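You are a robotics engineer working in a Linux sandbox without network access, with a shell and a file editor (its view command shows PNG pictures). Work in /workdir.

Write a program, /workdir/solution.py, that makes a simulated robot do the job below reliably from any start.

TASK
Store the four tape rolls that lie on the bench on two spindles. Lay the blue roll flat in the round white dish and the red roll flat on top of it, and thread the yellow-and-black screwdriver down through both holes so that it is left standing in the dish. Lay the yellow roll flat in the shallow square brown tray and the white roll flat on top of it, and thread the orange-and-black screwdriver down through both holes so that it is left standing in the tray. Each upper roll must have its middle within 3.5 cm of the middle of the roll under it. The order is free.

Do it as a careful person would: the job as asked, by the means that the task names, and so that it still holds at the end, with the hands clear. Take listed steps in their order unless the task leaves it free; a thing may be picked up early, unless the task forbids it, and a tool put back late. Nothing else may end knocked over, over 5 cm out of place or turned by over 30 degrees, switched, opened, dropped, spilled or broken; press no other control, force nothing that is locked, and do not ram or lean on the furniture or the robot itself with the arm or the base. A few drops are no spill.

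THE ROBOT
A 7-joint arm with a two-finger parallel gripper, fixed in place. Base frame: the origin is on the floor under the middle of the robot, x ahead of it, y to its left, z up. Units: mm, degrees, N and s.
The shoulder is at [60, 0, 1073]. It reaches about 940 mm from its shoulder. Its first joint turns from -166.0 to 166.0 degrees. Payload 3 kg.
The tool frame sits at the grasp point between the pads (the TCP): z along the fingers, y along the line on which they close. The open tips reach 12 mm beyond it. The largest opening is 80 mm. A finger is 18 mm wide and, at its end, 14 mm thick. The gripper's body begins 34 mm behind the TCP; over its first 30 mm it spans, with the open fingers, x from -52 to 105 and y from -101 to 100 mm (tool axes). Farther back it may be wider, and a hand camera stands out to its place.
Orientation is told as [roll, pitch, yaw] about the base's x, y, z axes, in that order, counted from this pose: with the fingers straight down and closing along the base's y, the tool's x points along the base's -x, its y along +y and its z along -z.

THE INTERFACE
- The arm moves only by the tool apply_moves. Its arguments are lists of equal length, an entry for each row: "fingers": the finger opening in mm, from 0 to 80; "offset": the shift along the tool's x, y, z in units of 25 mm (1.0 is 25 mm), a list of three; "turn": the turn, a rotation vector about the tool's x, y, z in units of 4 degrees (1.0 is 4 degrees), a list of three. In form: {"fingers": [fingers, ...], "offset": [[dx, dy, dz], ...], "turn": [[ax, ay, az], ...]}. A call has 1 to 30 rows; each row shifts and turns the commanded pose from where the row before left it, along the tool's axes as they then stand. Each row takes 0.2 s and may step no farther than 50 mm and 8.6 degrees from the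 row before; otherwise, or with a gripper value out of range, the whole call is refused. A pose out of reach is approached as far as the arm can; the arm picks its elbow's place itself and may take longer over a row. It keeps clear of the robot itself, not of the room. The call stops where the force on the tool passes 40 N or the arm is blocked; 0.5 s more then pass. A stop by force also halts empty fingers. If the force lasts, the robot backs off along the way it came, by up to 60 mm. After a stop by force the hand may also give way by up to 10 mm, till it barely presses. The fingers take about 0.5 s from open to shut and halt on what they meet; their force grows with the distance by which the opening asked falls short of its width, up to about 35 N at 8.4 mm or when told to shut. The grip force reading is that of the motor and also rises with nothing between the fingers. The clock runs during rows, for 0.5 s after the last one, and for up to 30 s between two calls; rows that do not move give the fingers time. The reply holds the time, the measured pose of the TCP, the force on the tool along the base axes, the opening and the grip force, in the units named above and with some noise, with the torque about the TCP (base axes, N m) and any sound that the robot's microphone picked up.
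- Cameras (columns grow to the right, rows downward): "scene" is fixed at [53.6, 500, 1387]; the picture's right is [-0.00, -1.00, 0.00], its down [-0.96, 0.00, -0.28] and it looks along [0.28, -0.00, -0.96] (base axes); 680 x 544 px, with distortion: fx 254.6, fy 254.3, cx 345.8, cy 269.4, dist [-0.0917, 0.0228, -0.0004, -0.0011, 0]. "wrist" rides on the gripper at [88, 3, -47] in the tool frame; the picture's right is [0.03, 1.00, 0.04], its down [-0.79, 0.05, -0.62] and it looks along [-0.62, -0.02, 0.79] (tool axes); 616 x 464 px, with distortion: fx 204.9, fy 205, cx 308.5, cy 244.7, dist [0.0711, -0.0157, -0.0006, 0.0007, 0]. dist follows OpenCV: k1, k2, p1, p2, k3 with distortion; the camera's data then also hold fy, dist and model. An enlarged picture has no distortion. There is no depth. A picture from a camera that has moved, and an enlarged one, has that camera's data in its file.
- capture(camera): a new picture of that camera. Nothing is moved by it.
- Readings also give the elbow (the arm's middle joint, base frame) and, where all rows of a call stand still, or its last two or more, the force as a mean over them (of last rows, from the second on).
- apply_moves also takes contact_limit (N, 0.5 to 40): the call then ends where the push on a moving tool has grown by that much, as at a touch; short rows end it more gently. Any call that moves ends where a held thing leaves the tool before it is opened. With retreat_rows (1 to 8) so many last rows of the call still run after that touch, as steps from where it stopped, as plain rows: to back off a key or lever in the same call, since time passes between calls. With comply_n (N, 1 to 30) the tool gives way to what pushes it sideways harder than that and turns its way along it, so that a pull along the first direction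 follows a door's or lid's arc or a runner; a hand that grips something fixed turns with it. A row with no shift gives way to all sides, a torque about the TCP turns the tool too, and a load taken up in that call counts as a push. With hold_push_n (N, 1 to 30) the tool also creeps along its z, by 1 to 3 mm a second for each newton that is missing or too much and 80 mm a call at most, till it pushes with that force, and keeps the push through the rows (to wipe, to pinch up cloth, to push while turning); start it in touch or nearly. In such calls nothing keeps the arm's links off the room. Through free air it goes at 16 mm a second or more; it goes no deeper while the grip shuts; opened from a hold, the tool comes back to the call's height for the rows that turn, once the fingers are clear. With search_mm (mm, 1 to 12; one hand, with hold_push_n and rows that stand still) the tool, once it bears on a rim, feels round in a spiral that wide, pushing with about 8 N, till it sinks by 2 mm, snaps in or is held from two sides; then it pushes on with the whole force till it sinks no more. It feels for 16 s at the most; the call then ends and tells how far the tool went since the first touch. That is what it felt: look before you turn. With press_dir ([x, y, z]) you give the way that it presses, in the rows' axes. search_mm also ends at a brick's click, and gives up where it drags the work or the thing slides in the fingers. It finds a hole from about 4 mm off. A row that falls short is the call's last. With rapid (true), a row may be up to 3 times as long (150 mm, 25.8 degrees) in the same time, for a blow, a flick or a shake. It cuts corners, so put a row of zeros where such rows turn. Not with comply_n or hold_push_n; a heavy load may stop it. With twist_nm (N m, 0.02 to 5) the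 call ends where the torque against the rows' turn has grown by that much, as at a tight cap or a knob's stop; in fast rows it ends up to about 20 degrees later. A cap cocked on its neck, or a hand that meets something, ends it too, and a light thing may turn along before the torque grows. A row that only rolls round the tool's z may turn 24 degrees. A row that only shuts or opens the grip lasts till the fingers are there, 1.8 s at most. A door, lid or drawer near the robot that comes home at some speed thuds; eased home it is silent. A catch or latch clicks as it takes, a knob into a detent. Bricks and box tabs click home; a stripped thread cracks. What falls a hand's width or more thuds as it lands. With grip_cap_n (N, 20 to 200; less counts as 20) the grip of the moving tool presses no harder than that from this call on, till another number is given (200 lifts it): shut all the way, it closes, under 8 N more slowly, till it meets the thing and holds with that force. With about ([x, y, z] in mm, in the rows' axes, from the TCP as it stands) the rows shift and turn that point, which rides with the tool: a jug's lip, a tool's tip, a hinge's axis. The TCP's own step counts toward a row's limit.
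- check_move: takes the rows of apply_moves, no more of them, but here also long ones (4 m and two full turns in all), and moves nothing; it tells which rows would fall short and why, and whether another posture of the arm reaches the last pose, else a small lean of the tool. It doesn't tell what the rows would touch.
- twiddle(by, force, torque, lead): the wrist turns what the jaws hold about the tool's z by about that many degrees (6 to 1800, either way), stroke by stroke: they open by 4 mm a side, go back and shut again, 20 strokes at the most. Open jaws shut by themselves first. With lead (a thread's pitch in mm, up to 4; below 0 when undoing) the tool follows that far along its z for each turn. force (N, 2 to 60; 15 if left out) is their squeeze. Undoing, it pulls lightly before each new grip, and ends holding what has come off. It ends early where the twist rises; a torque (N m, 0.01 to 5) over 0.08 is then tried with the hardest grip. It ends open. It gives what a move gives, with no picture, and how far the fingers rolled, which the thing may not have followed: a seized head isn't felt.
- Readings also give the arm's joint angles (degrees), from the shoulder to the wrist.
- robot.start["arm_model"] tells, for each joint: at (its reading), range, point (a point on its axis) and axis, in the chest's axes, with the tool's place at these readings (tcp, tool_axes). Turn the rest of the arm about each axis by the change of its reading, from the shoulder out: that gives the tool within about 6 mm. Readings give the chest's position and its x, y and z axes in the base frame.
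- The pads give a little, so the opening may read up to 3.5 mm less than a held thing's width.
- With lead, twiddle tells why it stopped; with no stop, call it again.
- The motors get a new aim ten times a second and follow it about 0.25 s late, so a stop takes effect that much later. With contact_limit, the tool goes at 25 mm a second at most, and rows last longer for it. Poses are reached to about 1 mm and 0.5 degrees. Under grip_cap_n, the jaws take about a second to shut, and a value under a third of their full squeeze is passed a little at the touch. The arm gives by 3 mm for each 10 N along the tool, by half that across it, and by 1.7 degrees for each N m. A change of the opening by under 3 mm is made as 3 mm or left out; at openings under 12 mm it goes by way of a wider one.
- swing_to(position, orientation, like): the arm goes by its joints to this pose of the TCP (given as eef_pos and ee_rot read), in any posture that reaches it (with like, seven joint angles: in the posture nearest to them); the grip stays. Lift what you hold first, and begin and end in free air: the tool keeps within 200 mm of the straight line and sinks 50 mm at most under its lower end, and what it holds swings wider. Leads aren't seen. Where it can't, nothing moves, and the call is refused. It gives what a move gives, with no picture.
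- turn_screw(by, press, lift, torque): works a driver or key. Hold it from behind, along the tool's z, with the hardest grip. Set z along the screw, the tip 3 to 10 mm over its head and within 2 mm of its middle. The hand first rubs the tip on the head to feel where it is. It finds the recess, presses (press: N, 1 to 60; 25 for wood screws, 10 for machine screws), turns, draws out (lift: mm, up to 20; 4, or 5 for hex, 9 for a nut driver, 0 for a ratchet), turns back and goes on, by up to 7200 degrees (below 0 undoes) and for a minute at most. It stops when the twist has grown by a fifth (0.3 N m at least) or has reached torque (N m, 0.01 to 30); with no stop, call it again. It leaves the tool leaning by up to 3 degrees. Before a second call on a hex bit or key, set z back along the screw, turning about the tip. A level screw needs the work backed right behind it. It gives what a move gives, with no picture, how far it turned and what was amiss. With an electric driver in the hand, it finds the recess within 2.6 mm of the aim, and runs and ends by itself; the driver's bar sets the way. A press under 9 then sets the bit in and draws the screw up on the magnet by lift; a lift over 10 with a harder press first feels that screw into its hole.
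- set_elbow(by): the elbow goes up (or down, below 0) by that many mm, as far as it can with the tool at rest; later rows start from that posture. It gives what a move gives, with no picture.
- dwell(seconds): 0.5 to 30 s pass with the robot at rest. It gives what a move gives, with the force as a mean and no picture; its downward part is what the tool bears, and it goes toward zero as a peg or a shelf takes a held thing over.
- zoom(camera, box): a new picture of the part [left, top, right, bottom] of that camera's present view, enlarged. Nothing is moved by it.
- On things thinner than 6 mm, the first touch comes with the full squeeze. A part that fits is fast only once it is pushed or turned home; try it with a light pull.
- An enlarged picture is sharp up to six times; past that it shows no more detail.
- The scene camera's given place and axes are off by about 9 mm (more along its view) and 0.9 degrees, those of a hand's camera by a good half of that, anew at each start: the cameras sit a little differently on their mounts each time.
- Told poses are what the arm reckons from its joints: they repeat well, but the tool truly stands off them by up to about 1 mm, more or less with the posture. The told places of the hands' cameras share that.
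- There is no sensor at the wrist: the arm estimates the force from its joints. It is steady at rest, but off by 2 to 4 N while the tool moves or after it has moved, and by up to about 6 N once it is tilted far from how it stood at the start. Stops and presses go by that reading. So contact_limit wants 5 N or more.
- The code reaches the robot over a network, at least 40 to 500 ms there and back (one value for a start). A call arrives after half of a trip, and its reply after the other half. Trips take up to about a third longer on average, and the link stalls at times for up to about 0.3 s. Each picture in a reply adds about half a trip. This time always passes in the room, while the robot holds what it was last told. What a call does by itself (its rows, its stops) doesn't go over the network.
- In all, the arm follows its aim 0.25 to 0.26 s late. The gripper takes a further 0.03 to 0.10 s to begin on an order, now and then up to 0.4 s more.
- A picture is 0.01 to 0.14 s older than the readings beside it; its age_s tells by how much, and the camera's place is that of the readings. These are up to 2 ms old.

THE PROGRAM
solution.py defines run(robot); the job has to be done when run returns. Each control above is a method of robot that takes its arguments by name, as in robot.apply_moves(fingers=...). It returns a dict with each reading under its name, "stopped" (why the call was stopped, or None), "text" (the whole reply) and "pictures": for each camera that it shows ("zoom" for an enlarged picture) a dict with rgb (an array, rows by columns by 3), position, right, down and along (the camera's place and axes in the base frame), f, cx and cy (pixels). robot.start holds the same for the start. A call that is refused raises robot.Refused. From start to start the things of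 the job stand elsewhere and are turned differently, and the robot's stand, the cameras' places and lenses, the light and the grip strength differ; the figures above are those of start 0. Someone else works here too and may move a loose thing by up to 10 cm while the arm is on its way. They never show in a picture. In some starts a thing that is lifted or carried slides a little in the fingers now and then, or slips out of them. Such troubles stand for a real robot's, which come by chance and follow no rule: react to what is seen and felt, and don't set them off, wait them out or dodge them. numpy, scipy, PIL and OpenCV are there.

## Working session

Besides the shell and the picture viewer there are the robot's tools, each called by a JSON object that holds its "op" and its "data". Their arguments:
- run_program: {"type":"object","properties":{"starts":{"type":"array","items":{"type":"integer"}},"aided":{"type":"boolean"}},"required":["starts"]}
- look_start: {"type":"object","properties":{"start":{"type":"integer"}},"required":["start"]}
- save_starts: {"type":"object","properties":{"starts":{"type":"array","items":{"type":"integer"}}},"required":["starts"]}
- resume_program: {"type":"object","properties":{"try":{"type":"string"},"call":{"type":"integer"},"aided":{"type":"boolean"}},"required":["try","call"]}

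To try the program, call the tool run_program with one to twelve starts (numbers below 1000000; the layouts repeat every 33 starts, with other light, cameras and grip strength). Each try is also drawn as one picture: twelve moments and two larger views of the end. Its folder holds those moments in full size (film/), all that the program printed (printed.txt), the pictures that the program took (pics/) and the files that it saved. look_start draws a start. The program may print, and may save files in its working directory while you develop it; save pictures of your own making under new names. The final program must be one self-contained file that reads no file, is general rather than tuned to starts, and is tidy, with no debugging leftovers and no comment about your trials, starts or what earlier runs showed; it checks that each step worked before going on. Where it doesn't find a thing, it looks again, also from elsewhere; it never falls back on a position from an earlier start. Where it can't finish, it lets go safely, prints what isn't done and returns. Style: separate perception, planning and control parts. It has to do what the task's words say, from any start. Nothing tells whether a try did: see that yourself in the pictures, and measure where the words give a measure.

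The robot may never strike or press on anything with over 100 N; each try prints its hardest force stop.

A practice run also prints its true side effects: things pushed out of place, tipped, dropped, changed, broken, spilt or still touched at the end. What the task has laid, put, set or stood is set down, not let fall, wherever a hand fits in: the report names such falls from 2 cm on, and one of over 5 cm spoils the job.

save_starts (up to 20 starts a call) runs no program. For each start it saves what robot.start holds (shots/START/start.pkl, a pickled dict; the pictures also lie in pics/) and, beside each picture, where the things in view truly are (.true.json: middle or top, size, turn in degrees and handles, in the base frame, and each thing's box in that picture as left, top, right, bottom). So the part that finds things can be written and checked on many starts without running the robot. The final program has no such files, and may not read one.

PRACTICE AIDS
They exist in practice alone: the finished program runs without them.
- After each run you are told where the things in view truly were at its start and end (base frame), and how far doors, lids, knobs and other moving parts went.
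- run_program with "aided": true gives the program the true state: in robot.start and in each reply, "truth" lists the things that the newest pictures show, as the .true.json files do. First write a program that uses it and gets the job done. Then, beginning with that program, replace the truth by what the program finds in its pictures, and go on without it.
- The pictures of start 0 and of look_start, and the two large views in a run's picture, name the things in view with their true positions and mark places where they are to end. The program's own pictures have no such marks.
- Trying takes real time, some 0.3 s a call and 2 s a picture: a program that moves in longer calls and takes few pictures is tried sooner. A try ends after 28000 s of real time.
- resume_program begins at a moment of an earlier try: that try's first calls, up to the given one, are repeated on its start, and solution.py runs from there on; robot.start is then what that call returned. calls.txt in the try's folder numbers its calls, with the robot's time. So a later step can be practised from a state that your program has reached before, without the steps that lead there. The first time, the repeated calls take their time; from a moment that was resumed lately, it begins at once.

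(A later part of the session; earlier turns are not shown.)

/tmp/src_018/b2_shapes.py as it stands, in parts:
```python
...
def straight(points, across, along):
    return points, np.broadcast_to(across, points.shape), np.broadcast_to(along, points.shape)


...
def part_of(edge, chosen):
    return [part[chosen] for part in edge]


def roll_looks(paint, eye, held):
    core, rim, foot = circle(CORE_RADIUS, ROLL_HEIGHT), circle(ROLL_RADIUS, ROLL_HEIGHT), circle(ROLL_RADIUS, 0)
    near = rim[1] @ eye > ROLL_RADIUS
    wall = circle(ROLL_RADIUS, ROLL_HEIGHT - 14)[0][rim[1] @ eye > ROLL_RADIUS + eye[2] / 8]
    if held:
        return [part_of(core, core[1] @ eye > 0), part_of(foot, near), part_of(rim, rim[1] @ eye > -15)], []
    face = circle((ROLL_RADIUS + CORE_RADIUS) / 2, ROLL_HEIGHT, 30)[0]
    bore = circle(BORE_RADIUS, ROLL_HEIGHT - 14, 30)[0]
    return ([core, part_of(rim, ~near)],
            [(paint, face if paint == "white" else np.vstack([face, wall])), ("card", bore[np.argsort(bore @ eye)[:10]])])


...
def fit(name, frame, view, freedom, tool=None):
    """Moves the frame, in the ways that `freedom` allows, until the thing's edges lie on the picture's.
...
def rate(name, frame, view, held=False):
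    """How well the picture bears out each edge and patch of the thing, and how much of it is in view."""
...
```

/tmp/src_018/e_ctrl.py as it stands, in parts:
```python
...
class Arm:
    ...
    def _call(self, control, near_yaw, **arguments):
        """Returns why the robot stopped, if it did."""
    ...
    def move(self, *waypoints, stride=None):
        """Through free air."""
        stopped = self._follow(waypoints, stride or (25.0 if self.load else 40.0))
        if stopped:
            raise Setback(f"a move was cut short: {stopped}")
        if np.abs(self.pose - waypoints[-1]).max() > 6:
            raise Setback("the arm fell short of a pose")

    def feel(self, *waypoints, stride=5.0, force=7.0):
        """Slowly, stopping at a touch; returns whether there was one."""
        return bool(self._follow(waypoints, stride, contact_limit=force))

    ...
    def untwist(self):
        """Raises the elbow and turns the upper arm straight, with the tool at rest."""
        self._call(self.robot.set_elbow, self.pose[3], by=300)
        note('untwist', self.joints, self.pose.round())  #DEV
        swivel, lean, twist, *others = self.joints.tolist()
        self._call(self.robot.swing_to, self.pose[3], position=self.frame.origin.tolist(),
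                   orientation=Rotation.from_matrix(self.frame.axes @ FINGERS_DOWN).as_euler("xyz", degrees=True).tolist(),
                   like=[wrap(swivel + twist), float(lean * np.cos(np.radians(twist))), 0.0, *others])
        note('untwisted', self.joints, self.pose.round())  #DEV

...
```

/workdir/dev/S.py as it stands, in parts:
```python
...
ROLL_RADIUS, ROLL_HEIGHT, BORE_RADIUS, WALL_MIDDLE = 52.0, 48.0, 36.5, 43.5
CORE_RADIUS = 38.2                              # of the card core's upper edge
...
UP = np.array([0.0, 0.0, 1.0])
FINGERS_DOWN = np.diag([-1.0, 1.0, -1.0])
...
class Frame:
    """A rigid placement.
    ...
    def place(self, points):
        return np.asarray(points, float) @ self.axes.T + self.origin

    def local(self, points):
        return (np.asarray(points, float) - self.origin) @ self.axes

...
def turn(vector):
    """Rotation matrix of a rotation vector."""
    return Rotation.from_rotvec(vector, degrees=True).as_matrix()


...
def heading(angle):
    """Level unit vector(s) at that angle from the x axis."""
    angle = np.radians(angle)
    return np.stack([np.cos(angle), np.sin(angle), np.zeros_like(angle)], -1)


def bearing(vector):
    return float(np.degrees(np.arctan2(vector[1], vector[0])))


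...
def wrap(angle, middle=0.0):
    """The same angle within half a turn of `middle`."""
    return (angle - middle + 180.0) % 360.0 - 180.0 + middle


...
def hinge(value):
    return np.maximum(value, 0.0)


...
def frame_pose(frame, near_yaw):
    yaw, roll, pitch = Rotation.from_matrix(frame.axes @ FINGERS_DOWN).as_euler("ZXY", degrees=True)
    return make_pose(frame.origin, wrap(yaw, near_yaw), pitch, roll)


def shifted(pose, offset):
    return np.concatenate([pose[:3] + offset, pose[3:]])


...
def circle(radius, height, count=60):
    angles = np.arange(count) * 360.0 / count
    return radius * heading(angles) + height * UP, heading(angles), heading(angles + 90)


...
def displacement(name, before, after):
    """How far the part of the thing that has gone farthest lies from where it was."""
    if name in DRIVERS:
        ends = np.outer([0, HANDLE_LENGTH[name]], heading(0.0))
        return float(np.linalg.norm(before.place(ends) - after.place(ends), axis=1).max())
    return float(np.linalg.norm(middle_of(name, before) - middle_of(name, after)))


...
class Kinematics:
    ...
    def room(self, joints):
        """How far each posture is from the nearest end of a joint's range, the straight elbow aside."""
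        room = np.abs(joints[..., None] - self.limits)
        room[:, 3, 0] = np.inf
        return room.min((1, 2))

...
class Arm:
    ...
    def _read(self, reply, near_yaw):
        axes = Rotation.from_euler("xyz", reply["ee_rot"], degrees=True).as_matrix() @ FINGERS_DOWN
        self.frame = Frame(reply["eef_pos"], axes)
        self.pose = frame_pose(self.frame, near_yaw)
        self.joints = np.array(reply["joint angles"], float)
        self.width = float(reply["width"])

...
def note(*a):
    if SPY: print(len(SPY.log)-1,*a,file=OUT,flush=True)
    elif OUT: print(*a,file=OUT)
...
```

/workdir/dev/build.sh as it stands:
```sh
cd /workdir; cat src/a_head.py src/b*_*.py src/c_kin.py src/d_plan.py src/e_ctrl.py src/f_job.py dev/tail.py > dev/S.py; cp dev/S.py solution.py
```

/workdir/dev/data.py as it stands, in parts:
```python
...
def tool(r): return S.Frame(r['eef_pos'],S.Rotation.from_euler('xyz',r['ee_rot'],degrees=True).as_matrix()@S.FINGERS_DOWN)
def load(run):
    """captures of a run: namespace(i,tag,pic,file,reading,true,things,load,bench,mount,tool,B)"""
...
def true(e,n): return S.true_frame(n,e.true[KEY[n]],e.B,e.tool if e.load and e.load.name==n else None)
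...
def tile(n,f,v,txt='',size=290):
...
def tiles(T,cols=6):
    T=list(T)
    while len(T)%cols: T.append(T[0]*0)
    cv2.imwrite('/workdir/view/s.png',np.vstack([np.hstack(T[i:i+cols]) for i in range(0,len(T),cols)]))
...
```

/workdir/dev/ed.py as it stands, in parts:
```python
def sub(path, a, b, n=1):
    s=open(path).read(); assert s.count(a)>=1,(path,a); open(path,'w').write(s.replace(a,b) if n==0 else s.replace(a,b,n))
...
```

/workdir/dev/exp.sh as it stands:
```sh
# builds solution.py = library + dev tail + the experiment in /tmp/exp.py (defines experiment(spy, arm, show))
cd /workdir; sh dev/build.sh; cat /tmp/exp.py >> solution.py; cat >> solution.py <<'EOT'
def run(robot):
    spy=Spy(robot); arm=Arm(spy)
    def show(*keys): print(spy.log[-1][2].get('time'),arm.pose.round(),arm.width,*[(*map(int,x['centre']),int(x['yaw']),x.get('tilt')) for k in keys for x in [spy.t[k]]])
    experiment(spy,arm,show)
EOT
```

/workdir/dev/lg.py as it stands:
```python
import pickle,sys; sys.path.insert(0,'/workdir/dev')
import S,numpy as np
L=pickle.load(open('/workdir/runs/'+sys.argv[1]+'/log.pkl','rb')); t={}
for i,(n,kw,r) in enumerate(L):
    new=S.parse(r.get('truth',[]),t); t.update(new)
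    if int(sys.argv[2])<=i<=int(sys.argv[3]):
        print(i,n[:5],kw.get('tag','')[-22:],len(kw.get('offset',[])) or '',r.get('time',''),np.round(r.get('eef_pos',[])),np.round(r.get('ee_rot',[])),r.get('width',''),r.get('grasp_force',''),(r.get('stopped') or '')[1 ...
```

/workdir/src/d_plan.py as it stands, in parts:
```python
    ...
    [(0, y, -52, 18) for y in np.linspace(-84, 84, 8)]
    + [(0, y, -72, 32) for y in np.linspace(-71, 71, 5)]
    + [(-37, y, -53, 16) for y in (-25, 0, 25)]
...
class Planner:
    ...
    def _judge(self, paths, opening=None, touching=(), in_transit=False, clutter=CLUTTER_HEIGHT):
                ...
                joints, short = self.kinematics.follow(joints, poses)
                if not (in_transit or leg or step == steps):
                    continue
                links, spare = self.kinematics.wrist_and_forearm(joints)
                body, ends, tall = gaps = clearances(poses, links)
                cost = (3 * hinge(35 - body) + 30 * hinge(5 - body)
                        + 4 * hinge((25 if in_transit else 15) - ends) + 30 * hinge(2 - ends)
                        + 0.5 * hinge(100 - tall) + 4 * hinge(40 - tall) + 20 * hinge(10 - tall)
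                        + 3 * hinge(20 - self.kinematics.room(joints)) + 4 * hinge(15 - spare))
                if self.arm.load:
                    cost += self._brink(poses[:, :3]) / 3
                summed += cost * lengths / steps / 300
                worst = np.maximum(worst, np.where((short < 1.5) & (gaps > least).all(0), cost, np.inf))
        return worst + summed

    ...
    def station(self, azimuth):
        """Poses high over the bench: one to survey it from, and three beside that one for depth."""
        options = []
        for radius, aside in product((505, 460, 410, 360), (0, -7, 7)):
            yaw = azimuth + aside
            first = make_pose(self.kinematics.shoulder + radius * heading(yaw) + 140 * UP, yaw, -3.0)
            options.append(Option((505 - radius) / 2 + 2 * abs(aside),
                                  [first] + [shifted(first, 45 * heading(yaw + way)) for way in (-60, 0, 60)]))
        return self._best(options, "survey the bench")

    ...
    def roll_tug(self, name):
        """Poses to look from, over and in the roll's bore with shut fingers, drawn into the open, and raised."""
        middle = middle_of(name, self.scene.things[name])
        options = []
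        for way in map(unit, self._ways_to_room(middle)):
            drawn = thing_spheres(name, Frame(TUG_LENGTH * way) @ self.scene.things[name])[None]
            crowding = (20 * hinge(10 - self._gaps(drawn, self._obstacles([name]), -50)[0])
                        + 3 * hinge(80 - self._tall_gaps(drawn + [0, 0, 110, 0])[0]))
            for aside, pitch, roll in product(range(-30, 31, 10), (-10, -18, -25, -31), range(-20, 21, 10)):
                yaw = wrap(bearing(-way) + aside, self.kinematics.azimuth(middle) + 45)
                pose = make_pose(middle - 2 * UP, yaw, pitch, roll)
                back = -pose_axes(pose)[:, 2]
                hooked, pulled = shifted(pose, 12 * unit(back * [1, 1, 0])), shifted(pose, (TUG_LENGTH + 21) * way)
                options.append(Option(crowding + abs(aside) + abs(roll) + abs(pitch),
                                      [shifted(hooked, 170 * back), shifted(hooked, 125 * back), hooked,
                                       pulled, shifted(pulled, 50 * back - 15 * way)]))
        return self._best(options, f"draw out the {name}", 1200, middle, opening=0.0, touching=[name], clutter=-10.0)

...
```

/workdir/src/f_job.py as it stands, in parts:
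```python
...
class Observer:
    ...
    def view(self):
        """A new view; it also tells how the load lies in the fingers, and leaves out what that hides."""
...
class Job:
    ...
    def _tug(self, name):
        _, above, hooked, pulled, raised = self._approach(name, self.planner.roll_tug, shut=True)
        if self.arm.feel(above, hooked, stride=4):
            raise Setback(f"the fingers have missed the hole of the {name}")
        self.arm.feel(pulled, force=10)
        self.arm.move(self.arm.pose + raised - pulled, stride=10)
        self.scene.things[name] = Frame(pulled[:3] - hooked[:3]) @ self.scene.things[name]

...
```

```bash
cd /workdir && cat > /tmp/a.py <<'E'
from data import *
import os
for run in sorted(glob.glob('/workdir/runs/01[5-9]_start*')):
    if not os.path.exists(run+'/log.pkl'): continue
    L=pickle.load(open(run+'/log.pkl','rb')); k=0
    for i,(n,kw,r) in enumerate(L):
        if n=='set_elbow':
            k+=1
            j=lambda r:np.round(r['joint angles'][:3]).astype(int).tolist()
            prev=[r for _,_,r in L[:i] if 'joint angles' in r][-1]
            nx=L[i+1]
            if k<=3 or nx[0]!='swing_to' or abs(nx[2]['joint angles'][2])>30: print(run[-11:],i,j(prev),j(r),j(nx[2]) if nx[0]=='swing_to' else 'refused')
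E
dev/py /tmp/a.py | awk '{printf "%s%s", $0, (NR%2?"   ||  ":"\n")}'
```

```text
015_start10 34 [48, 2, 48] [48, 2, 48] [70, 1, 26]   ||  015_start10 45 [43, 1, -14] [43, 1, -14] [43, 1, -14]
015_start11 34 [36, 2, -38] [36, 2, -38] [10, 1, -11]   ||  015_start11 45 [27, 1, -8] [27, 1, -8] [27, 1, -8]
015_start11 162 [45, 1, 26] [45, 1, 26] [45, 1, 26]   ||  /015_start4 34 [19, 1, -12] [19, 1, -12] [19, 1, -12]
/015_start4 45 [31, 1, -5] [31, 1, -5] [31, 1, -5]   ||  /015_start5 34 [-8, 2, -48] [-8, 2, -48] [-29, 1, -26]
/015_start6 34 [47, 2, 48] [47, 2, 48] [73, 1, 22]   ||  /015_start6 45 [44, 1, -17] [44, 1, -17] [44, 1, -17]
/015_start6 58 [48, 1, -23] [48, 1, -23] [48, 1, -23]   ||  /015_start7 34 [21, 1, -17] [21, 1, -17] [21, 1, -17]
/015_start7 45 [34, 1, -6] [34, 1, -6] [34, 1, -6]   ||  /015_start7 109 [25, 1, 25] [25, 1, 25] [25, 1, 25]
/015_start8 34 [34, 1, -30] [34, 1, -30] [34, 1, -30]   ||  /015_start8 45 [51, 1, -22] [51, 1, -22] [51, 1, -22]
/015_start9 42 [45, 2, -55] [45, 2, -55] [-1, 1, -8]   ||  /015_start9 53 [25, 1, 1] [25, 1, 1] [25, 1, 1]
/015_start9 86 [30, 1, 26] [30, 2, 26] [30, 2, 26]   ||  016_start12 34 [52, 2, 50] [52, 2, 50] [69, 1, 32]
016_start12 45 [36, 1, -11] [36, 1, -11] [36, 1, -11]   ||  016_start13 34 [38, 2, 39] [38, 2, 39] [61, 1, 16]
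016_start13 45 [36, 2, -7] [36, 2, -7] [36, 2, -7]   ||  016_start14 34 [41, 1, -18] [41, 1, -18] [41, 1, -18]
016_start14 45 [49, 1, -17] [49, 1, -17] [49, 1, -17]   ||  016_start15 34 [55, 2, -56] [55, 2, -56] [6, 1, -6]
016_start15 45 [28, 1, 3] [28, 1, 3] [28, 1, 3]   ||  016_start15 318 [70, -70, -77] [65, -8, -97] [-10, 1, -24]
016_start16 34 [43, 2, -38] [43, 2, -38] [17, 1, -12]   ||  016_start16 45 [36, 1, -2] [36, 1, -2] [36, 1, -2]
016_start17 34 [57, 2, -34] [57, 2, -34] [28, 1, -5]   ||  016_start17 45 [33, 1, 1] [33, 1, 1] [33, 1, 1]
016_start17 135 [124, 22, -89] [123, 11, -85] [58, 1, -17]   ||  016_start18 34 [24, 2, -32] [24, 1, -32] [24, 2, -32]
016_start18 45 [42, 1, -23] [42, 1, -23] [42, 1, -23]   ||  016_start19 34 [31, 1, -22] [31, 1, -22] [31, 1, -22]
016_start20 34 [17, 1, -17] [17, 1, -17] [17, 1, -17]   ||  016_start20 45 [30, 1, -10] [30, 1, -10] [30, 1, -10]
016_start20 73 [84, 1, 13] [84, 1, 13] [84, 1, 13]   ||  016_start21 34 [38, 1, -28] [38, 1, -28] [38, 1, -27]
016_start21 45 [46, 1, -28] [46, 1, -28] [46, 1, -28]   ||  018_start20 34 [16, 1, -16] [16, 1, -16] [16, 1, -16]
018_start20 45 [29, 1, -9] [29, 1, -9] [29, 1, -9]   ||  018_start20 58 [31, 1, -12] [31, 1, -12] [31, 1, -12]
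018_start20 271 [56, 2, -52] [56, 2, -52] [37, 1, -32]   ||  018_start22 34 [53, 2, 49] [53, 2, 49] [74, 1, 28]
018_start23 34 [29, 1, -16] [29, 1, -16] [29, 1, -16]   ||  018_start23 45 [34, 1, -13] [34, 1, -13] [34, 1, -13]
018_start24 34 [35, 1, -24] [35, 1, -24] [35, 1, -24]   ||  018_start24 45 [56, 1, -15] [56, 1, -15] [56, 1, -15]
018_start25 34 [51, 2, -35] [51, 2, -35] [27, 1, -11]   ||  018_start25 45 [44, 1, -10] [44, 1, -10] [44, 1, -10]
018_start26 34 [46, 2, 49] [46, 2, 49] [68, 1, 27]   ||  018_start26 45 [32, 1, -13] [32, 1, -13] [32, 1, -13]
018_start27 34 [16, 1, -17] [16, 1, -17] [16, 1, -17]   ||  018_start27 45 [34, 1, -5] [34, 1, -5] [34, 1, -5]
018_start27 139 [-101, -2, 128] [-101, -2, 128] [8, 1, 19]   ||  018_start28 34 [41, 1, -18] [41, 1, -18] [41, 1, -18]
018_start28 46 [35, 1, 3] [35, 1, 3] [35, 1, 3]   ||  018_start29 34 [46, 2, -42] [46, 2, -41] [27, 1, -22]
018_start30 34 [30, 1, -22] [30, 1, -22] [30, 1, -22]   ||  018_start30 45 [42, 1, -12] [42, 1, -12] [42, 1, -12]
018_start31 34 [46, 2, -54] [46, 2, -54] [4, 1, -11]   ||  018_start32 34 [58, 1, -37] [58, 1, -37] [58, 1, -37]
018_start32 45 [67, 1, -35] [67, 1, -35] [42, 1, -10]   ||  019_start19 34 [31, 1, -23] [31, 1, -23] [31, 1, -23]
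019_start19 115 [-73, -50, 83] [-71, -13, 94] [12, 1, 14]   ||  019_start19 155 [-73, -48, 84] [-80, -4, 104] [20, 1, 6]
019_start25 34 [51, 2, -34] [51, 2, -34] [27, 1, -10]   ||  019_start25 45 [44, 1, -10] [44, 1, -10] [44, 1, -10]
019_start27 34 [15, 1, -17] [15, 1, -17] [15, 1, -17]   ||  019_start27 45 [34, 1, -5] [34, 1, -5] [34, 1, -5]
019_start27 92 [-98, -2, 132] [-98, -2, 132] [-131, -1, 165]   ||  019_start27 95 [-132, -1, 136] [-132, -1, 136] [-161, -1, 165]
019_start27 99 [-136, -2, 140] [-136, -2, 140] [-161, -1, 165]   ||  019_start27 103 [-139, -2, 143] [-139, -2, 143] [-158, -1, 162]
019_start27 106 [-158, -1, 162] [-158, -1, 162] [-156, -1, 160]   ||  019_start27 109 [-156, -1, 160] [-156, -1, 160] [-154, -1, 159]
019_start27 113 [-134, -2, 138] [-134, -1, 138] [-160, -1, 165]   ||  019_start27 117 [-140, -1, 144] [-140, -1, 144] [-139, -1, 143]
019_start27 120 [-139, -1, 143] [-139, -1, 143] [-160, -1, 165]   ||  019_start27 124 [-139, -1, 143] [-139, -1, 143] [-157, -1, 161]
019_start27 127 [-157, -1, 161] [-157, -1, 161] [-155, -1, 160]   ||  019_start27 130 [-155, -1, 159] [-155, -1, 159] [-154, -1, 158]
019_start27 149 [-101, -2, 135] [-101, -2, 135] [-131, -1, 165]   ||  019_start27 192 [-98, -2, 132] [-98, -2, 132] [-131, -1, 165]
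019_start27 251 [-101, -1, 135] [-101, -2, 135] [-131, -1, 165]   ||  019_start27 295 [-99, -2, 133] [-99, -2, 133] [-130, -1, 165]
/019_start7 34 [20, 1, -16] [20, 1, -16] [20, 1, -16]   ||  /019_start7 114 [-65, -28, 89] [-72, -5, 102] [24, 1, 7]
/019_start7 154 [-65, -27, 89] [-66, -13, 94] [15, 1, 16]   ||  
```

```bash
cd /workdir && cat > /tmp/exp.py <<'E'
def experiment(spy,arm,show):
    def swing():
        swivel, lean, twist, *others = arm.joints.tolist()
        r=spy.swing_to(position=arm.frame.origin.tolist(),orientation=Rotation.from_matrix(arm.frame.axes @ FINGERS_DOWN).as_euler("xyz", degrees=True).tolist(),like=[wrap(swivel + twist), float(lean * np.cos(np.radians(twist))), 0.0, *others]); arm._read(r,arm.pose[3]); print('swing',arm.joints,r['time'],r['text'][:150])
    print(arm.joints,spy.start['time'])
    r=spy.set_elbow(by=-6); arm._read(r,arm.pose[3]); print(arm.joints,r['time'],r['text'][:150])
    swing()
E
sh dev/exp.sh; sed -n 90,94p runs/019_start27/calls.txt | cut -c1-100
```

```text
90 165.2 s capture
91 168.0 s apply_moves
92 169.0 s set_elbow
93 174.4 s swing_to
94 179.2 s apply_moves
```

{"op": "resume_program", "data": {"try": "019_start27", "call": 92, "aided": true}}

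```text
start 27: the program ran to its end; ended at 175 s after 2 calls; force stops 0; side effects: none; picture: runs/020_start27/film.png
truly, at the start (base frame, mm): parcel tape roll middle [620.0, 259.0, 835.0], turned -130.0 degrees; trinket dish middle [562.0, 395.0, 823.0], turned 130.0 degrees; parcel tape roll middle [708.0, 151.0, 835.0], turned 49.0 degrees; flat screwdriver middle [191.0, 685.0, 826.0], turned -133.0 degrees; trinket dish top [562.0, 395.0, 819.0], turned 130.0 degrees; parcel tape roll middle [279.0, 586.0, 835.0], turned -150.0 degrees; brown tray top [436.0, 526.0, 814.0], turned -95.0 degrees; parcel tape roll middle [760.0, 413.0, 835.0], turned 99.0 degrees; cross screwdriver middle [65.0, 790.0, 826.0], turned 142.0 degrees
truly, at the end (base frame, mm): parcel tape roll middle [562.0, 394.0, 859.0], turned 166.0 degrees; trinket dish middle [563.0, 395.0, 823.0], turned 130.0 degrees; parcel tape roll middle [708.0, 151.0, 835.0], turned 49.0 degrees; flat screwdriver middle [191.0, 685.0, 826.0], turned -133.0 degrees; parcel tape roll middle [437.0, 527.0, 839.0], turned -135.0 degrees; parcel tape roll middle [760.0, 413.0, 835.0], turned 99.0 degrees; cross screwdriver middle [65.0, 790.0, 826.0], turned 142.0 degrees; order carton left flap middle [648.0, 569.0, 966.0], turned to 126.2 degrees (shut 0.0, open 170.0); tray middle [436.0, 526.0, 826.0], turned -95.0 degrees; order carton front flap middle [810.0, 458.0, 954.0], turned to 155.1 degrees (shut 0.0, open 170.0); earphones box middle [557.0, 635.0, 828.0], turned -56.0 degrees; door chime box middle [855.0, 306.0, 831.0], turned -49.0 degrees; order carton middle [802.0, 580.0, 871.0], turned 4.0 degrees
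truly, parts that move: order carton front flap turns from 0 (shut) to 170 (open) degrees: 155.1 at the start, 155.1 to 155.1 on the way, 155.1 at the end; order carton left flap turns from 0 (shut) to 170 (open) degrees: 126.2 at the start, 126.2 to 126.2 on the way, 126.2 at the end; order carton back flap turns from 0 (shut) to 170 (open) degrees: 161.5 at the start, 161.5 to 161.5 on the way, 161.5 at the end; order carton right flap turns from 0 (shut) to 170 (open) degrees: 125.4 at the start, 125.4 to 125.4 on the way, 125.4 at the end
[-97.6  -1.7 131.5 121.7   1.3  56.9  -0.9] 169.0
[-69.6  -5.  102.6 121.6   5.7  57.1  -4. ] 170.6 time: 170.6
eef_pos: [511.2, 305.8, 1041.9]
ee_rot: [-0.2, -0.3, 34.1]
wrist_force: [0.9, 0.6, -1.2]
wrist_torque: [-0.06, 0.15, -0.06]
width: 0.0
gra
swing [ 24.5   1.1   9.8 121.7  -0.7  56.9   0.7] 174.4 time: 174.4
eef_pos: [511.2, 305.8, 1042.2]
ee_rot: [-0.4, -0.3, 33.9]
wrist_force: [0.1, 2.5, -0.3]
wrist_torque: [-0.22, 0.01, 0.03]
width: 0.0
gras
```

```bash
cd /workdir && cat > /tmp/e.py <<'E'
from ed import *
P='src/d_plan.py'; J='src/f_job.py'; C='src/e_ctrl.py'
sub(C,'''        note('untwist', self''','''        if abs(self.joints[2]) > 110:       # from there, with the elbow at its highest, the swing would wind it further
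            self._call(self.robot.set_elbow, self.pose[3], by=-6)
        note('untwist', self''')
sub(P,'''                        + 3 * hinge(20 - self.kinematics.room(joints)) + 4 * hinge(15 - spare))''','''                        + 3 * hinge(20 - self.kinematics.room(joints)) + 4 * hinge(15 - spare)
                        + hinge(np.abs(joints[:, 2]) - 50))''')
sub(J,'''        if self.arm.feel(above, hooked, stride=4):
            raise''','''        self.arm.feel(above, hooked, stride=4, force=9)
        if np.linalg.norm(self.arm.pose[:3] - hooked[:3]) > 4:
            self.arm.move(above, stride=18)
            raise''')
E
dev/py /tmp/e.py; sh dev/build.sh
```

```text
(no output)
```

{"op": "run_program", "data": {"starts": [27,19,7,18], "aided": true}}

```text
start 27: the program ran to its end; ended at 343 s after 172 calls; force stops 0; side effects: sale box was pushed out of place; picture: runs/021_start27/film.png
truly, at the start (base frame, mm): parcel tape roll middle [620.0, 259.0, 835.0], turned -130.0 degrees; trinket dish middle [562.0, 395.0, 823.0], turned 130.0 degrees; parcel tape roll middle [708.0, 151.0, 835.0], turned 49.0 degrees; flat screwdriver middle [191.0, 685.0, 826.0], turned -133.0 degrees; trinket dish top [562.0, 395.0, 819.0], turned 130.0 degrees; parcel tape roll middle [279.0, 586.0, 835.0], turned -150.0 degrees; brown tray top [436.0, 526.0, 814.0], turned -95.0 degrees; parcel tape roll middle [760.0, 413.0, 835.0], turned 99.0 degrees; cross screwdriver middle [65.0, 790.0, 826.0], turned 142.0 degrees
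truly, at the end (base frame, mm): parcel tape roll middle [538.0, 399.0, 859.0], turned 155.0 degrees; trinket dish middle [537.0, 399.0, 823.0], turned 112.0 degrees; parcel tape roll middle [539.0, 400.0, 907.0], turned 169.0 degrees; flat screwdriver middle [557.0, 403.0, 925.0], turned -170.0 degrees; parcel tape roll middle [436.0, 527.0, 839.0], turned -140.0 degrees; parcel tape roll middle [437.0, 526.0, 887.0], turned 88.0 degrees; cross screwdriver middle [461.0, 506.0, 916.0], turned 140.0 degrees; order carton left flap middle [648.0, 569.0, 966.0], turned to 126.2 degrees (shut 0.0, open 170.0); tray middle [436.0, 526.0, 826.0], turned -95.0 degrees
truly, parts that move: order carton front flap turns from 0 (shut) to 170 (open) degrees: 155.1 at the start, 155.1 to 155.1 on the way, 155.1 at the end; order carton left flap turns from 0 (shut) to 170 (open) degrees: 126.2 at the start, 126.2 to 126.2 on the way, 126.2 at the end; order carton back flap turns from 0 (shut) to 170 (open) degrees: 161.5 at the start, 161.5 to 161.5 on the way, 161.5 at the end; postal scale tare button slides from 0 (shut) to 3 (open) mm: -0 at the start, -0 to -0 on the way, -0 at the end; barcode scanner power switch turns from -10 (shut) to 10 (open) degrees: -10 at the start, -10 to -10 on the way, -10 at the end; order carton right flap turns from 0 (shut) to 170 (open) degrees: 125.4 at the start, 125.4 to 125.4 on the way, 125.4 at the end; postal scale power switch turns from -10 (shut) to 10 (open) degrees: -10 at the start, -10 to -10 on the way, -10 at the end
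Both spindles are complete.

start 19: the program ran to its end; ended at 355 s after 177 calls; force stops 0; side effects: none; picture: runs/021_start19/film.png
truly, at the start (base frame, mm): parcel tape roll middle [664.0, 207.0, 841.0], turned 8.0 degrees; trinket dish middle [596.0, 384.0, 829.0], turned 6.0 degrees; parcel tape roll middle [720.0, 52.0, 841.0], turned -23.0 degrees; flat screwdriver middle [299.0, 694.0, 832.0], turned -136.0 degrees; trinket dish top [596.0, 384.0, 825.0], turned 6.0 degrees; parcel tape roll middle [375.0, 601.0, 841.0], turned 121.0 degrees; brown tray top [475.0, 490.0, 820.0], turned -134.0 degrees; parcel tape roll middle [819.0, 313.0, 841.0], turned 149.0 degrees; cross screwdriver middle [235.0, 858.0, 832.0], turned 133.0 degrees
truly, at the end (base frame, mm): parcel tape roll middle [596.0, 385.0, 865.0], turned 152.0 degrees; trinket dish middle [596.0, 384.0, 829.0], turned 6.0 degrees; parcel tape roll middle [596.0, 386.0, 913.0], turned 95.0 degrees; flat screwdriver middle [613.0, 377.0, 931.0], turned 158.0 degrees; parcel tape roll middle [476.0, 490.0, 845.0], turned 65.0 degrees; brown tray top [475.0, 490.0, 820.0], turned -134.0 degrees; parcel tape roll middle [478.0, 489.0, 893.0], turned 157.0 degrees; cross screwdriver middle [500.0, 469.0, 922.0], turned 141.0 degrees; tray middle [475.0, 490.0, 832.0], turned -134.0 degrees
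truly, parts that move: order carton front flap turns from 0 (shut) to 170 (open) degrees: 126.4 at the start, 126.4 to 126.4 on the way, 126.4 at the end; order carton right flap turns from 0 (shut) to 170 (open) degrees: 162.5 at the start, 162.5 to 162.5 on the way, 162.5 at the end; barcode scanner power switch turns from -10 (shut) to 10 (open) degrees: -10 at the start, -10 to -10 on the way, -10 at the end; postal scale tare button slides from 0 (shut) to 3 (open) mm: -0 at the start, -0 to -0 on the way, -0 at the end; postal scale power switch turns from -10 (shut) to 10 (open) degrees: -10 at the start, -10 to -10 on the way, -10 at the end
Both spindles are complete.

start 7: the program ran to its end; ended at 476 s after 258 calls; force stops 0; side effects: none; picture: runs/021_start7/film.png
truly, at the start (base frame, mm): parcel tape roll middle [636.0, 263.0, 848.0], turned -147.0 degrees; trinket dish middle [671.0, 455.0, 836.0], turned 164.0 degrees; parcel tape roll middle [828.0, 143.0, 848.0], turned 117.0 degrees; flat screwdriver middle [255.0, 728.0, 840.0], turned -155.0 degrees; trinket dish top [671.0, 455.0, 832.0], turned 164.0 degrees; parcel tape roll middle [315.0, 627.0, 848.0], turned -129.0 degrees; brown tray top [479.0, 564.0, 828.0], turned -128.0 degrees; parcel tape roll middle [794.0, 393.0, 848.0], turned 63.0 degrees; cross screwdriver middle [140.0, 887.0, 840.0], turned 141.0 degrees; tray middle [479.0, 564.0, 839.0], turned -128.0 degrees
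truly, at the end (base frame, mm): parcel tape roll middle [671.0, 455.0, 872.0], turned 160.0 degrees; trinket dish middle [671.0, 455.0, 836.0], turned 164.0 degrees; parcel tape roll middle [672.0, 454.0, 920.0], turned -164.0 degrees; flat screwdriver middle [671.0, 433.0, 938.0], turned 110.0 degrees; parcel tape roll middle [480.0, 565.0, 852.0], turned -54.0 degrees; brown tray top [481.0, 563.0, 828.0], turned -128.0 degrees; parcel tape roll middle [480.0, 565.0, 900.0], turned 79.0 degrees; cross screwdriver middle [512.0, 559.0, 927.0], turned 161.0 degrees
truly, parts that move: order carton left flap turns from 0 (shut) to 170 (open) degrees: 138.5 at the start, 138.5 to 138.5 on the way, 138.5 at the end; order carton front flap turns from 0 (shut) to 170 (open) degrees: 156.2 at the start, 156.2 to 156.2 on the way, 156.2 at the end; order carton back flap turns from 0 (shut) to 170 (open) degrees: 136.9 at the start, 136.9 to 136.9 on the way, 136.9 at the end; postal scale tare button slides from 0 (shut) to 3 (open) mm: -0 at the start, -0 to -0 on the way, -0 at the end; postal scale power switch turns from -10 (shut) to 10 (open) degrees: -10 at the start, -10 to -10 on the way, -10 at the end; barcode scanner power switch turns from -10 (shut) to 10 (open) degrees: -10 at the start, -10 to -10 on the way, -10 at the end; order carton right flap turns from 0 (shut) to 170 (open) degrees: 162.1 at the start, 162.1 to 162.1 on the way, 162.1 at the end
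Setback: the orange screwdriver has slid in the fingers.
Setback: the orange screwdriver has slid in the fingers.
Setback: the orange screwdriver has slid in the fingers.
Setback: the orange screwdriver has slipped out of the fingers.
Both spindles are complete.

start 18: the program ran to its end; ended at 367 s after 170 calls; force stops 0; side effects: none; picture: runs/021_start18/film.png
truly, at the start (base frame, mm): parcel tape roll middle [617.0, 154.0, 841.0], turned 129.0 degrees; trinket dish middle [681.0, 337.0, 829.0], turned 56.0 degrees; parcel tape roll middle [723.0, 36.0, 841.0], turned 125.0 degrees; flat screwdriver middle [306.0, 642.0, 833.0], turned -129.0 degrees; trinket dish top [681.0, 337.0, 825.0], turned 56.0 degrees; parcel tape roll middle [360.0, 532.0, 841.0], turned -39.0 degrees; brown tray top [535.0, 442.0, 820.0], turned -28.0 degrees; parcel tape roll middle [819.0, 227.0, 841.0], turned -144.0 degrees; cross screwdriver middle [221.0, 761.0, 832.0], turned 164.0 degrees; tray middle [535.0, 442.0, 832.0], turned -28.0 degrees; earphones box middle [657.0, 537.0, 835.0], turned -34.0 degrees
truly, at the end (base frame, mm): parcel tape roll middle [680.0, 336.0, 865.0], turned 27.0 degrees; trinket dish middle [681.0, 337.0, 829.0], turned 56.0 degrees; parcel tape roll middle [680.0, 335.0, 913.0], turned 153.0 degrees; flat screwdriver middle [679.0, 314.0, 931.0], turned 102.0 degrees; parcel tape roll middle [536.0, 443.0, 845.0], turned -3.0 degrees; parcel tape roll middle [537.0, 442.0, 893.0], turned 169.0 degrees; cross screwdriver middle [563.0, 426.0, 922.0], turned 151.0 degrees; order carton left flap middle [774.0, 462.0, 965.0], turned to 140.8 degrees (shut 0.0, open 170.0); tray middle [535.0, 442.0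, 832.0], turned -28.0 degrees
truly, parts that move: order carton left flap turns from 0 (shut) to 170 (open) degrees: 140.8 at the start, 140.8 to 140.8 on the way, 140.8 at the end; order carton front flap turns from 0 (shut) to 170 (open) degrees: 154.6 at the start, 154.6 to 154.6 on the way, 154.6 at the end; postal scale tare button slides from 0 (shut) to 3 (open) mm: -0 at the start, -0 to -0 on the way, -0 at the end; barcode scanner power switch turns from -10 (shut) to 10 (open) degrees: -10 at the start, -10 to -10 on the way, -10 at the end; order carton back flap turns from 0 (shut) to 170 (open) degrees: 142.8 at the start, 142.8 to 142.8 on the way, 142.8 at the end; order carton right flap turns from 0 (shut) to 170 (open) degrees: 138.1 at the start, 138.1 to 138.1 on the way, 138.1 at the end; postal scale power switch turns from -10 (shut) to 10 (open) degrees: -10 at the start, -10 to -10 on the way, -10 at the end
Both spindles are complete.
```

```bash
cd /workdir && dev/py dev/sm.py 021; cat > dev/moved.py <<'E'
from data import *
L=pickle.load(open('/workdir/runs/'+sys.argv[1]+'/log.pkl','rb')); last={}
for i,(n,kw,r) in enumerate(L):
    for x in r.get('truth',[]):
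        if 'centre' in x and 'roll' not in x['name'] and 'screwd' not in x['name'] and 'flap' not in x['name']:
            c=np.array(x['centre']); k=x['name']
            if k in last and np.linalg.norm(c-last[k][1])>2.5: print(k,'calls',last[k][0],i,last[k][1],c,x.get('size'),x.get('yaw'),kw.get('tag'))
            if k not in last and len(sys.argv)>2: print('  first',i,k,c,x.get('size'),x.get('yaw'))
            last[k]=(i,c)
E
dev/py dev/moved.py 021_start27 all
```

```text
021_start7 calls 258 marks 26 dB 0.2 off [0, 1, 2, 0] tilt 88 69
     90 stopped _pick_up_roll/_tug/feel/_call stopped in row 14: the force on the tool changed by as much as was as
     167 SLIP the orange screwdriver has slid in the fingers
     170 stopped _put_aside/_set_down/feel/_call stopped in row 7: the force on the tool changed by as much as was 
     183 SLIP the orange screwdriver has slid in the fingers
     186 stopped _put_aside/_set_down/feel/_call stopped in row 4: the force on the tool changed by as much as was 
     199 SLIP the orange screwdriver has slid in the fingers
     202 stopped _put_aside/_set_down/feel/_call stopped in row 5: the force on the tool changed by as much as was 
     216 stopped _thread/_call stopped in row 9: the held thing left the tool; the commanded pose is now the measur
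     217 SLIP the orange screwdriver has slipped out of the fingers
     227 stopped _pick_up_driver/_fetch/_set_down/feel/_call stopped in row 6: the force on the tool changed by as 
     COST 82:grip white roll=674, 82:draw out white roll=497, 118:lay red roll=428, 148:grip orange sd=inf, 219:grip orange sd=inf
021_start18 calls 170 marks 24 dB 0.3 off [1, 1, 1, 1] tilt 88 74
     85 stopped _pick_up_roll/_tug/feel/_call stopped in row 14: the force on the tool changed by as much as was as
     ERR 62:blue=181 88:white=57 89:white=57 91:white=57 93:white=57
     COST 54:lay blue roll=370, 54:travel=307, 78:grip white roll=540, 78:draw out white roll=407, 113:lay red roll=372
021_start19 calls 177 marks 26 dB 0.3 off [1, 1, 1, 2] tilt 76 74
     ERR 85:white=53 86:white=53 88:white=52 90:white=52 175:sy=7 176:sy=7
     COST 75:grip white roll=895, 75:draw out white roll=494, 139:grip orange sd=inf
021_start27 calls 172 marks 28 dB 0.4 off [1, 1, 1, 1] tilt 76 74
     ERR 125:red=248 146:sy=184
     COST 78:grip white roll=1399, 78:draw out white roll=755
  first 0 trinket dish [562. 395. 823.] [110.0, 110.0, 24.0] 130.0
  first 9 tray [436. 526. 826.] [160.0, 140.0, 30.0] -95.0
  first 36 door chime box [855. 306. 831.] [110.0, 75.0, 40.0] -49.0
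  first 38 earphones box [557. 635. 828.] [90.0, 60.0, 35.0] -56.0
  first 38 order carton [802. 580. 871.] [260.0, 170.0, 120.0] 4.0
  first 39 bike lamp box [452. 725. 833.] [110.0, 70.0, 45.0] -36.0
  first 47 sleeved disc case [1021.  246.  816.] [130.0, 187.0, 11.0] -37.0
  first 63 postal scale [335. 969. 834.] [235.0, 310.0, 46.0] -45.0
  first 64 postal scale tare button [302. 824. 840.] None None
  first 64 barcode scanner power switch [543. 819. 834.] None None
trinket dish calls 84 85 [562. 395. 823.] [542. 398. 823.] [110.0, 110.0, 24.0] 117.0 _pick_up_roll/_tug/feel/_call
door chime box calls 84 85 [856. 306. 831.] [813. 265. 831.] [110.0, 75.0, 40.0] -37.0 _pick_up_roll/_tug/feel/_call
trinket dish calls 85 99 [542. 398. 823.] [537. 399. 823.] [110.0, 110.0, 24.0] 112.0 _lay/_call
  first 126 ink pad [-84. 928. 817.] [110.0, 75.0, 12.0] -48.0
  first 126 unlabelled parcel [  68. 1111.  841.] [160.0, 110.0, 60.0] -58.0
  first 147 postal scale power switch [186. 942. 842.] None None
  first 147 paid stamp [-173.  916.  845.] [60.0, 30.0, 68.0] -41.0
```

View /workdir/runs/021_start27/film.png

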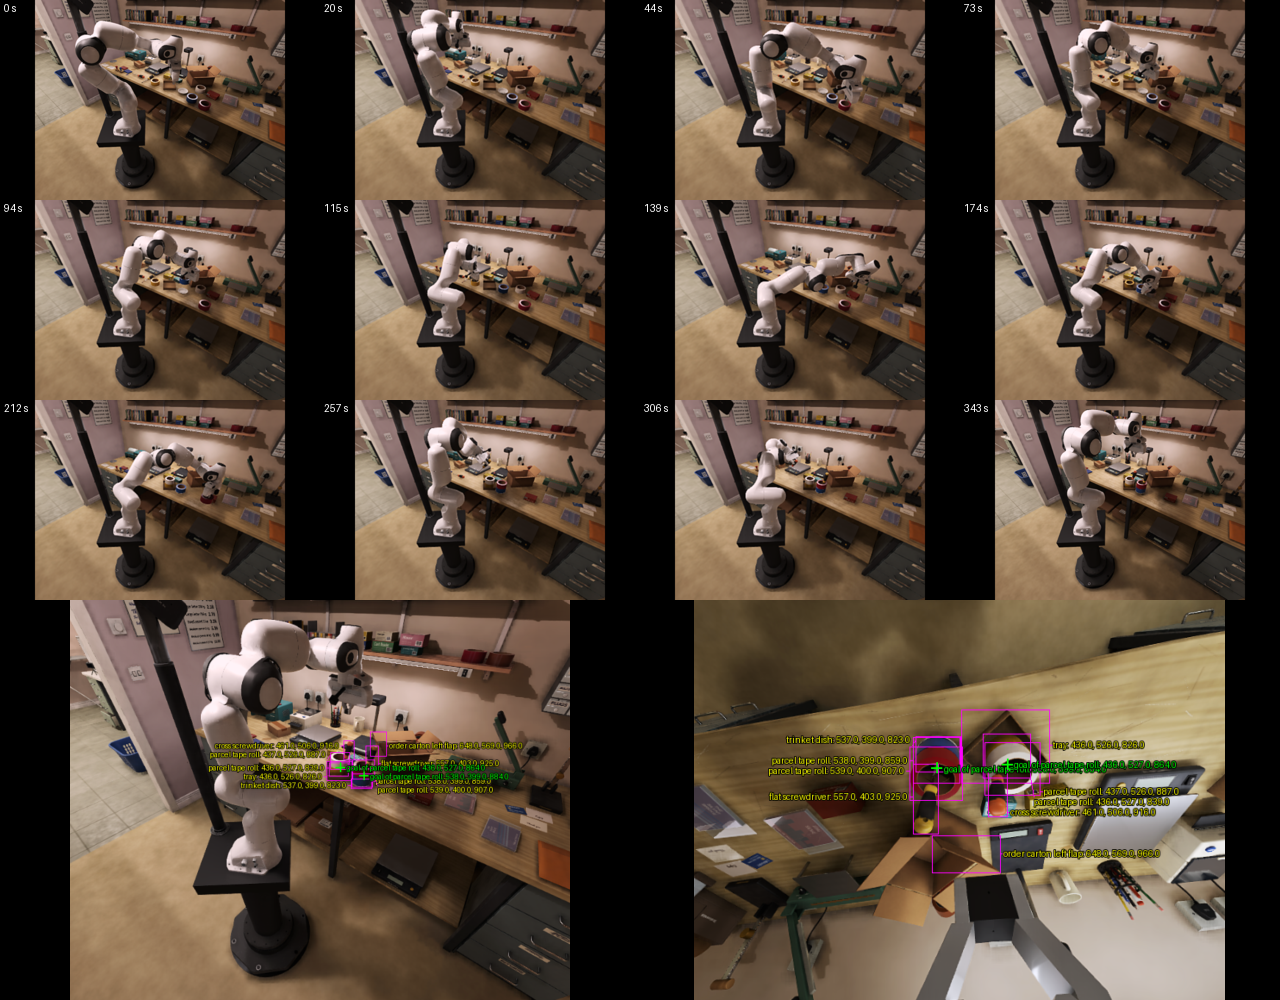

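```bash
cd /workdir && dev/py dev/lg.py 021_start27 81 88 white blue dish | cut -c1-220; dev/py dev/lg.py 021_start7 89 91 white blue| cut -c1-220;  dev/py dev/lg.py 021_start18 84 86 white blue| cut -c1-220; cat > /tmp/a.py <<'E'
from data import *
for s,ii in((27,(84,85,86)),(7,(89,90)),(18,(84,85)),(19,(81,82))):
  run='/workdir/runs/021_start%d'%s; L=pickle.load(open(run+'/log.pkl','rb')); B=load(run)[0].B
  for i in ii:
    r=L[i][2]; t=tool(r); print(s,i,L[i][1]['tag'],r['wrist_force'],r['wrist_torque'],S.frame_pose(t,60).round())
    if s==27:
      for x in r['truth']:
        if x['name']=='door chime box':
            f=S.Frame(x['centre'],S.turn([0,0,x['yaw']])); print('  box top corners in tool',[t.local(f.place([a*55,b*37.5,20])).round().tolist() for a in(-1,1) for b in(-1,1)])
        if x['name']=='trinket dish' and 'centre' in x:
            P=t.local(S.circle(52,0,24)[0]+[*x['centre'][:2],B+72]); print('  blue rim in tool',P[np.argsort(np.abs(P[:,1]))[:5]].round().tolist())
E
dev/py /tmp/a.py
```

```text
81 apply l/_tug/_approach/_call 3 140.9 [785. 330. 958.] [ 23. -29.  66.] 0.0 24.5  (760, 413, 835, 99, 0) (563, 395, 859, 172, 0) (562, 395, 823, 130, 0) 
82 captu up_roll/_tug/_approach   [] []    (760, 413, 835, 99, 0) (563, 395, 859, 172, 0) (562, 395, 823, 130, 0) 
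83 apply p_roll/_tug/feel/_call 30 148.2 [765. 393. 867.] [ 23. -29.  67.] 0.0 24.6  (696, 385, 835, 99, 0) (563, 395, 859, 172, 0) (562, 395, 823, 130, 0) 
84 apply p_roll/_tug/feel/_call 3 149.6 [763. 399. 860.] [ 22. -29.  67.] 0.0 24.7  (696, 385, 835, 99, 0) (563, 395, 859, 172, 0) (562, 395, 823, 130, 0) 
85 apply p_roll/_tug/feel/_call 16 153.5 [706. 351. 859.] [ 22. -29.  67.] 0.0 24.8  (638, 356, 835, 83, 0) (544, 398, 859, 159, 0) (542, 398, 823, 117, 0) 
86 apply ick_up_roll/_tug/_call 5 155.9 [724. 334. 895.] [ 24. -29.  66.] 0.0 24.6  - - - 
87 apply _seize/_approach/_call 30 163.4 [648. 310. 984.] [ -0.  24. -60.] 37.9 0.1  - - - 
88 apply _seize/_approach/_call 2 164.5 [672. 325. 922.] [ -0.  24. -60.] 37.9 0.0  - - - 
89 apply p_roll/_tug/feel/_call 3 147.2 [792. 380. 871.] [ 12. -30.  53.] 0.0 19.9  (794, 393, 848, 63, 0) (671, 455, 872, 160, 0) 
90 apply p_roll/_tug/feel/_call 15 150.5 [744. 349. 871.] [ 12. -30.  53.] 0.0 20.6 row 14: the force on the tool chan (756, 363, 848, 60, 0) (671, 455, 872, 160, 0) 
91 apply ick_up_roll/_tug/_call 5 152.1 [748. 333. 912.] [ 12. -30.  53.] 0.0 20.2  (756, 363, 848, 60, 0) (671, 455, 872, 160, 0) 
84 apply p_roll/_tug/feel/_call 3 162.4 [809. 218. 863.] [ -0. -31.  40.] 0.0 24.0  - - 
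85 apply p_roll/_tug/feel/_call 14 166.4 [745. 198. 865.] [  0. -30.  40.] 0.0 24.5 row 14: the force on the tool chan - - 
86 apply ick_up_roll/_tug/_call 5 168.3 [738. 187. 907.] [  0. -30.  40.] 0.0 24.1  - - 
27 84 _pick_up_roll/_tug/feel/_call [0.0, 2.6, -0.9] [-0.11, 0.16, 0.13] [763. 399. 860.  78.  19. -31.]
  blue rim in tool [[55.0, 144.0, -3.0], [43.0, 145.0, 4.0], [67.0, 146.0, -10.0], [33.0, 149.0, 12.0], [78.0, 151.0, -14.0]]
  box top corners in tool [[56.0, -44.0, -41.0], [-3.0, -87.0, -23.0], [98.0, -127.0, -100.0], [39.0, -170.0, -82.0]]
27 85 _pick_up_roll/_tug/feel/_call [0.2, 3.7, 6.7] [-0.53, -0.57, 0.1] [706. 351. 859.  78.  19. -31.]
  blue rim in tool [[-0.0, 120.0, 19.0], [-12.0, 121.0, 26.0], [11.0, 122.0, 13.0], [-22.0, 125.0, 34.0], [23.0, 128.0, 8.0]]
  box top corners in tool [[57.0, -55.0, -47.0], [-7.0, -86.0, -21.0], [80.0, -149.0, -99.0], [17.0, -180.0, -73.0]]
27 86 _pick_up_roll/_tug/_call [0.4, 1.0, -1.7] [0.01, 0.12, 0.11] [724. 334. 895.  78.  20. -31.]
7 89 _pick_up_roll/_tug/feel/_call [-0.1, -0.1, 1.9] [0.08, 0.03, 0.16] [792. 380. 871.  59.  10. -31.]
7 90 _pick_up_roll/_tug/feel/_call [0.6, -0.7, 2.2] [0.07, 0.23, -0.03] [744. 349. 871.  59.  10. -31.]
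18 84 _pick_up_roll/_tug/feel/_call [-0.1, -1.8, -1.3] [0.03, 0.03, 0.13] [809. 218. 863.  40.  -0. -31.]
18 85 _pick_up_roll/_tug/feel/_call [0.9, 0.2, -0.8] [0.12, 0.21, 0.29] [745. 198. 865.  40.   0. -30.]
19 81 _pick_up_roll/_tug/feel/_call [-0.2, -0.8, 0.5] [-0.14, -0.15, 0.05] [812. 302. 864.  54.   0. -31.]
19 82 _pick_up_roll/_tug/feel/_call [0.9, 0.6, 2.8] [-0.04, 0.1, -0.03] [752. 268. 863.  54.  -0. -31.]
```

```bash
cd /workdir && cat > /tmp/e.py <<'E'
from ed import *
P='src/d_plan.py'; J='src/f_job.py'; C='src/e_ctrl.py'; B='src/b2_shapes.py'
sub(B,'''    face = circle((ROLL_RADIUS + CORE_RADIUS) / 2, ROLL_HEIGHT, 30)[0]
''','''    if eye[2] < ROLL_HEIGHT + 0.25 * np.hypot(*eye[:2]) and near.any():     # from the side, only its outline shows
        graze = np.degrees(np.arccos(ROLL_RADIUS / np.hypot(*eye[:2])))
        return [straight(ROLL_RADIUS * out + np.outer(np.linspace(8, ROLL_HEIGHT - 4, 14), UP), out, UP)
                for out in heading(bearing(eye) + np.array([-graze, graze]))] + [part_of(foot, near)], []
    face = circle((ROLL_RADIUS + CORE_RADIUS) / 2, ROLL_HEIGHT, 30)[0]
''')
sub(P,'''    + [(0, y, -72, 32) for''','''    + [(x, y, -42, 8) for x in (-10, 10) for y in (-93, 93)]
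    + [(0, y, -72, 32) for''')
sub(P,'range(-20, 21, 10)):\n                yaw','(0, -7, 7)):\n                yaw')
sub(P,'''[shifted(hooked, 170 * back), shifted(hooked, 125 * back), hooked,''','''[shifted(hooked, 125 * back), shifted(hooked, 25 * back), hooked,''')
E
dev/py /tmp/e.py; sh dev/build.sh; cat > /tmp/a.py <<'E'
from data import *
T=[]; n='white roll'
for s in (27,19,7,25):
    k=0
    for e in load('/workdir/runs/019_start%d'%s):
        if '_tug' in e.tag and k<4:
            f=true(e,n); v=view(e); eye=f.local(v.camera.origin)
            if eye[2]>48+.25*np.hypot(*eye[:2]): continue
            k+=1
            g=S.fit(n,f,v,S.SLIDE_AND_SPIN); r=S.rate(n,g,v); neg=[]
            for d in (15,30,50,70):
                sc=[]
                for a in range(0,360,30):
                    h=S.Frame(d*S.heading(a))@f; g2=S.fit(n,h,v,S.SLIDE_AND_SPIN); sc.append(S.rate(n,g2,v).score*(S.displacement(n,h,g2)<5))
                neg.append(round(max(sc),2))
            print(s,e.i,'%.2f %.2f'%(r.score,r.seen),(g.origin-f.origin).round(1),np.array(neg))
            if k<3: T.append(tile(n,g,v,'%d %d'%(s,e.i),380))
tiles(T,4)
E
dev/py /tmp/a.py
```

```text
27 82 0.83 1.00 [-0.8 -0.2  0. ] [0.34 0.07 0.13 0.33]
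27 88 0.84 1.00 [-0.6 -0.1  0. ] [0.33 0.11 0.12 0.33]
27 139 0.85 1.00 [-0.9 -0.3  0. ] [0.   0.07 0.13 0.33]
27 145 0.80 1.00 [0.1 1.5 0. ] [0.41 0.12 0.23 0.17]
19 80 0.67 1.00 [ 0.4 -0.1  0. ] [0.   0.09 0.08 0.08]
19 86 0.69 1.00 [0.7 0.2 0. ] [0.1  0.09 0.08 0.13]
19 92 0.75 1.00 [1.4 0.6 0. ] [0.05 0.03 0.08 0.13]
19 98 0.79 1.00 [1.1 0.6 0. ] [0.   0.08 0.08 0.13]
7 79 0.82 1.00 [ 0.2 -1.4  0. ] [0.1  0.06 0.1  0.04]
7 85 0.77 1.00 [ 0.5 -1.   0. ] [0.11 0.07 0.13 0.1 ]
7 91 0.78 1.00 [-0.5 -0.8  0. ] [0.   0.19 0.08 0.1 ]
7 97 0.80 1.00 [ 0.6 -0.8  0. ] [0.13 0.23 0.09 0.04]
25 82 0.85 1.00 [-0.3 -0.8  0. ] [0.   0.14 0.   0.15]
25 86 0.88 1.00 [ 0.2 -0.8  0. ] [0.24 0.19 0.04 0.04]
25 87 0.87 1.00 [ 0.1 -1.   0. ] [0.24 0.06 0.12 0.05]
```

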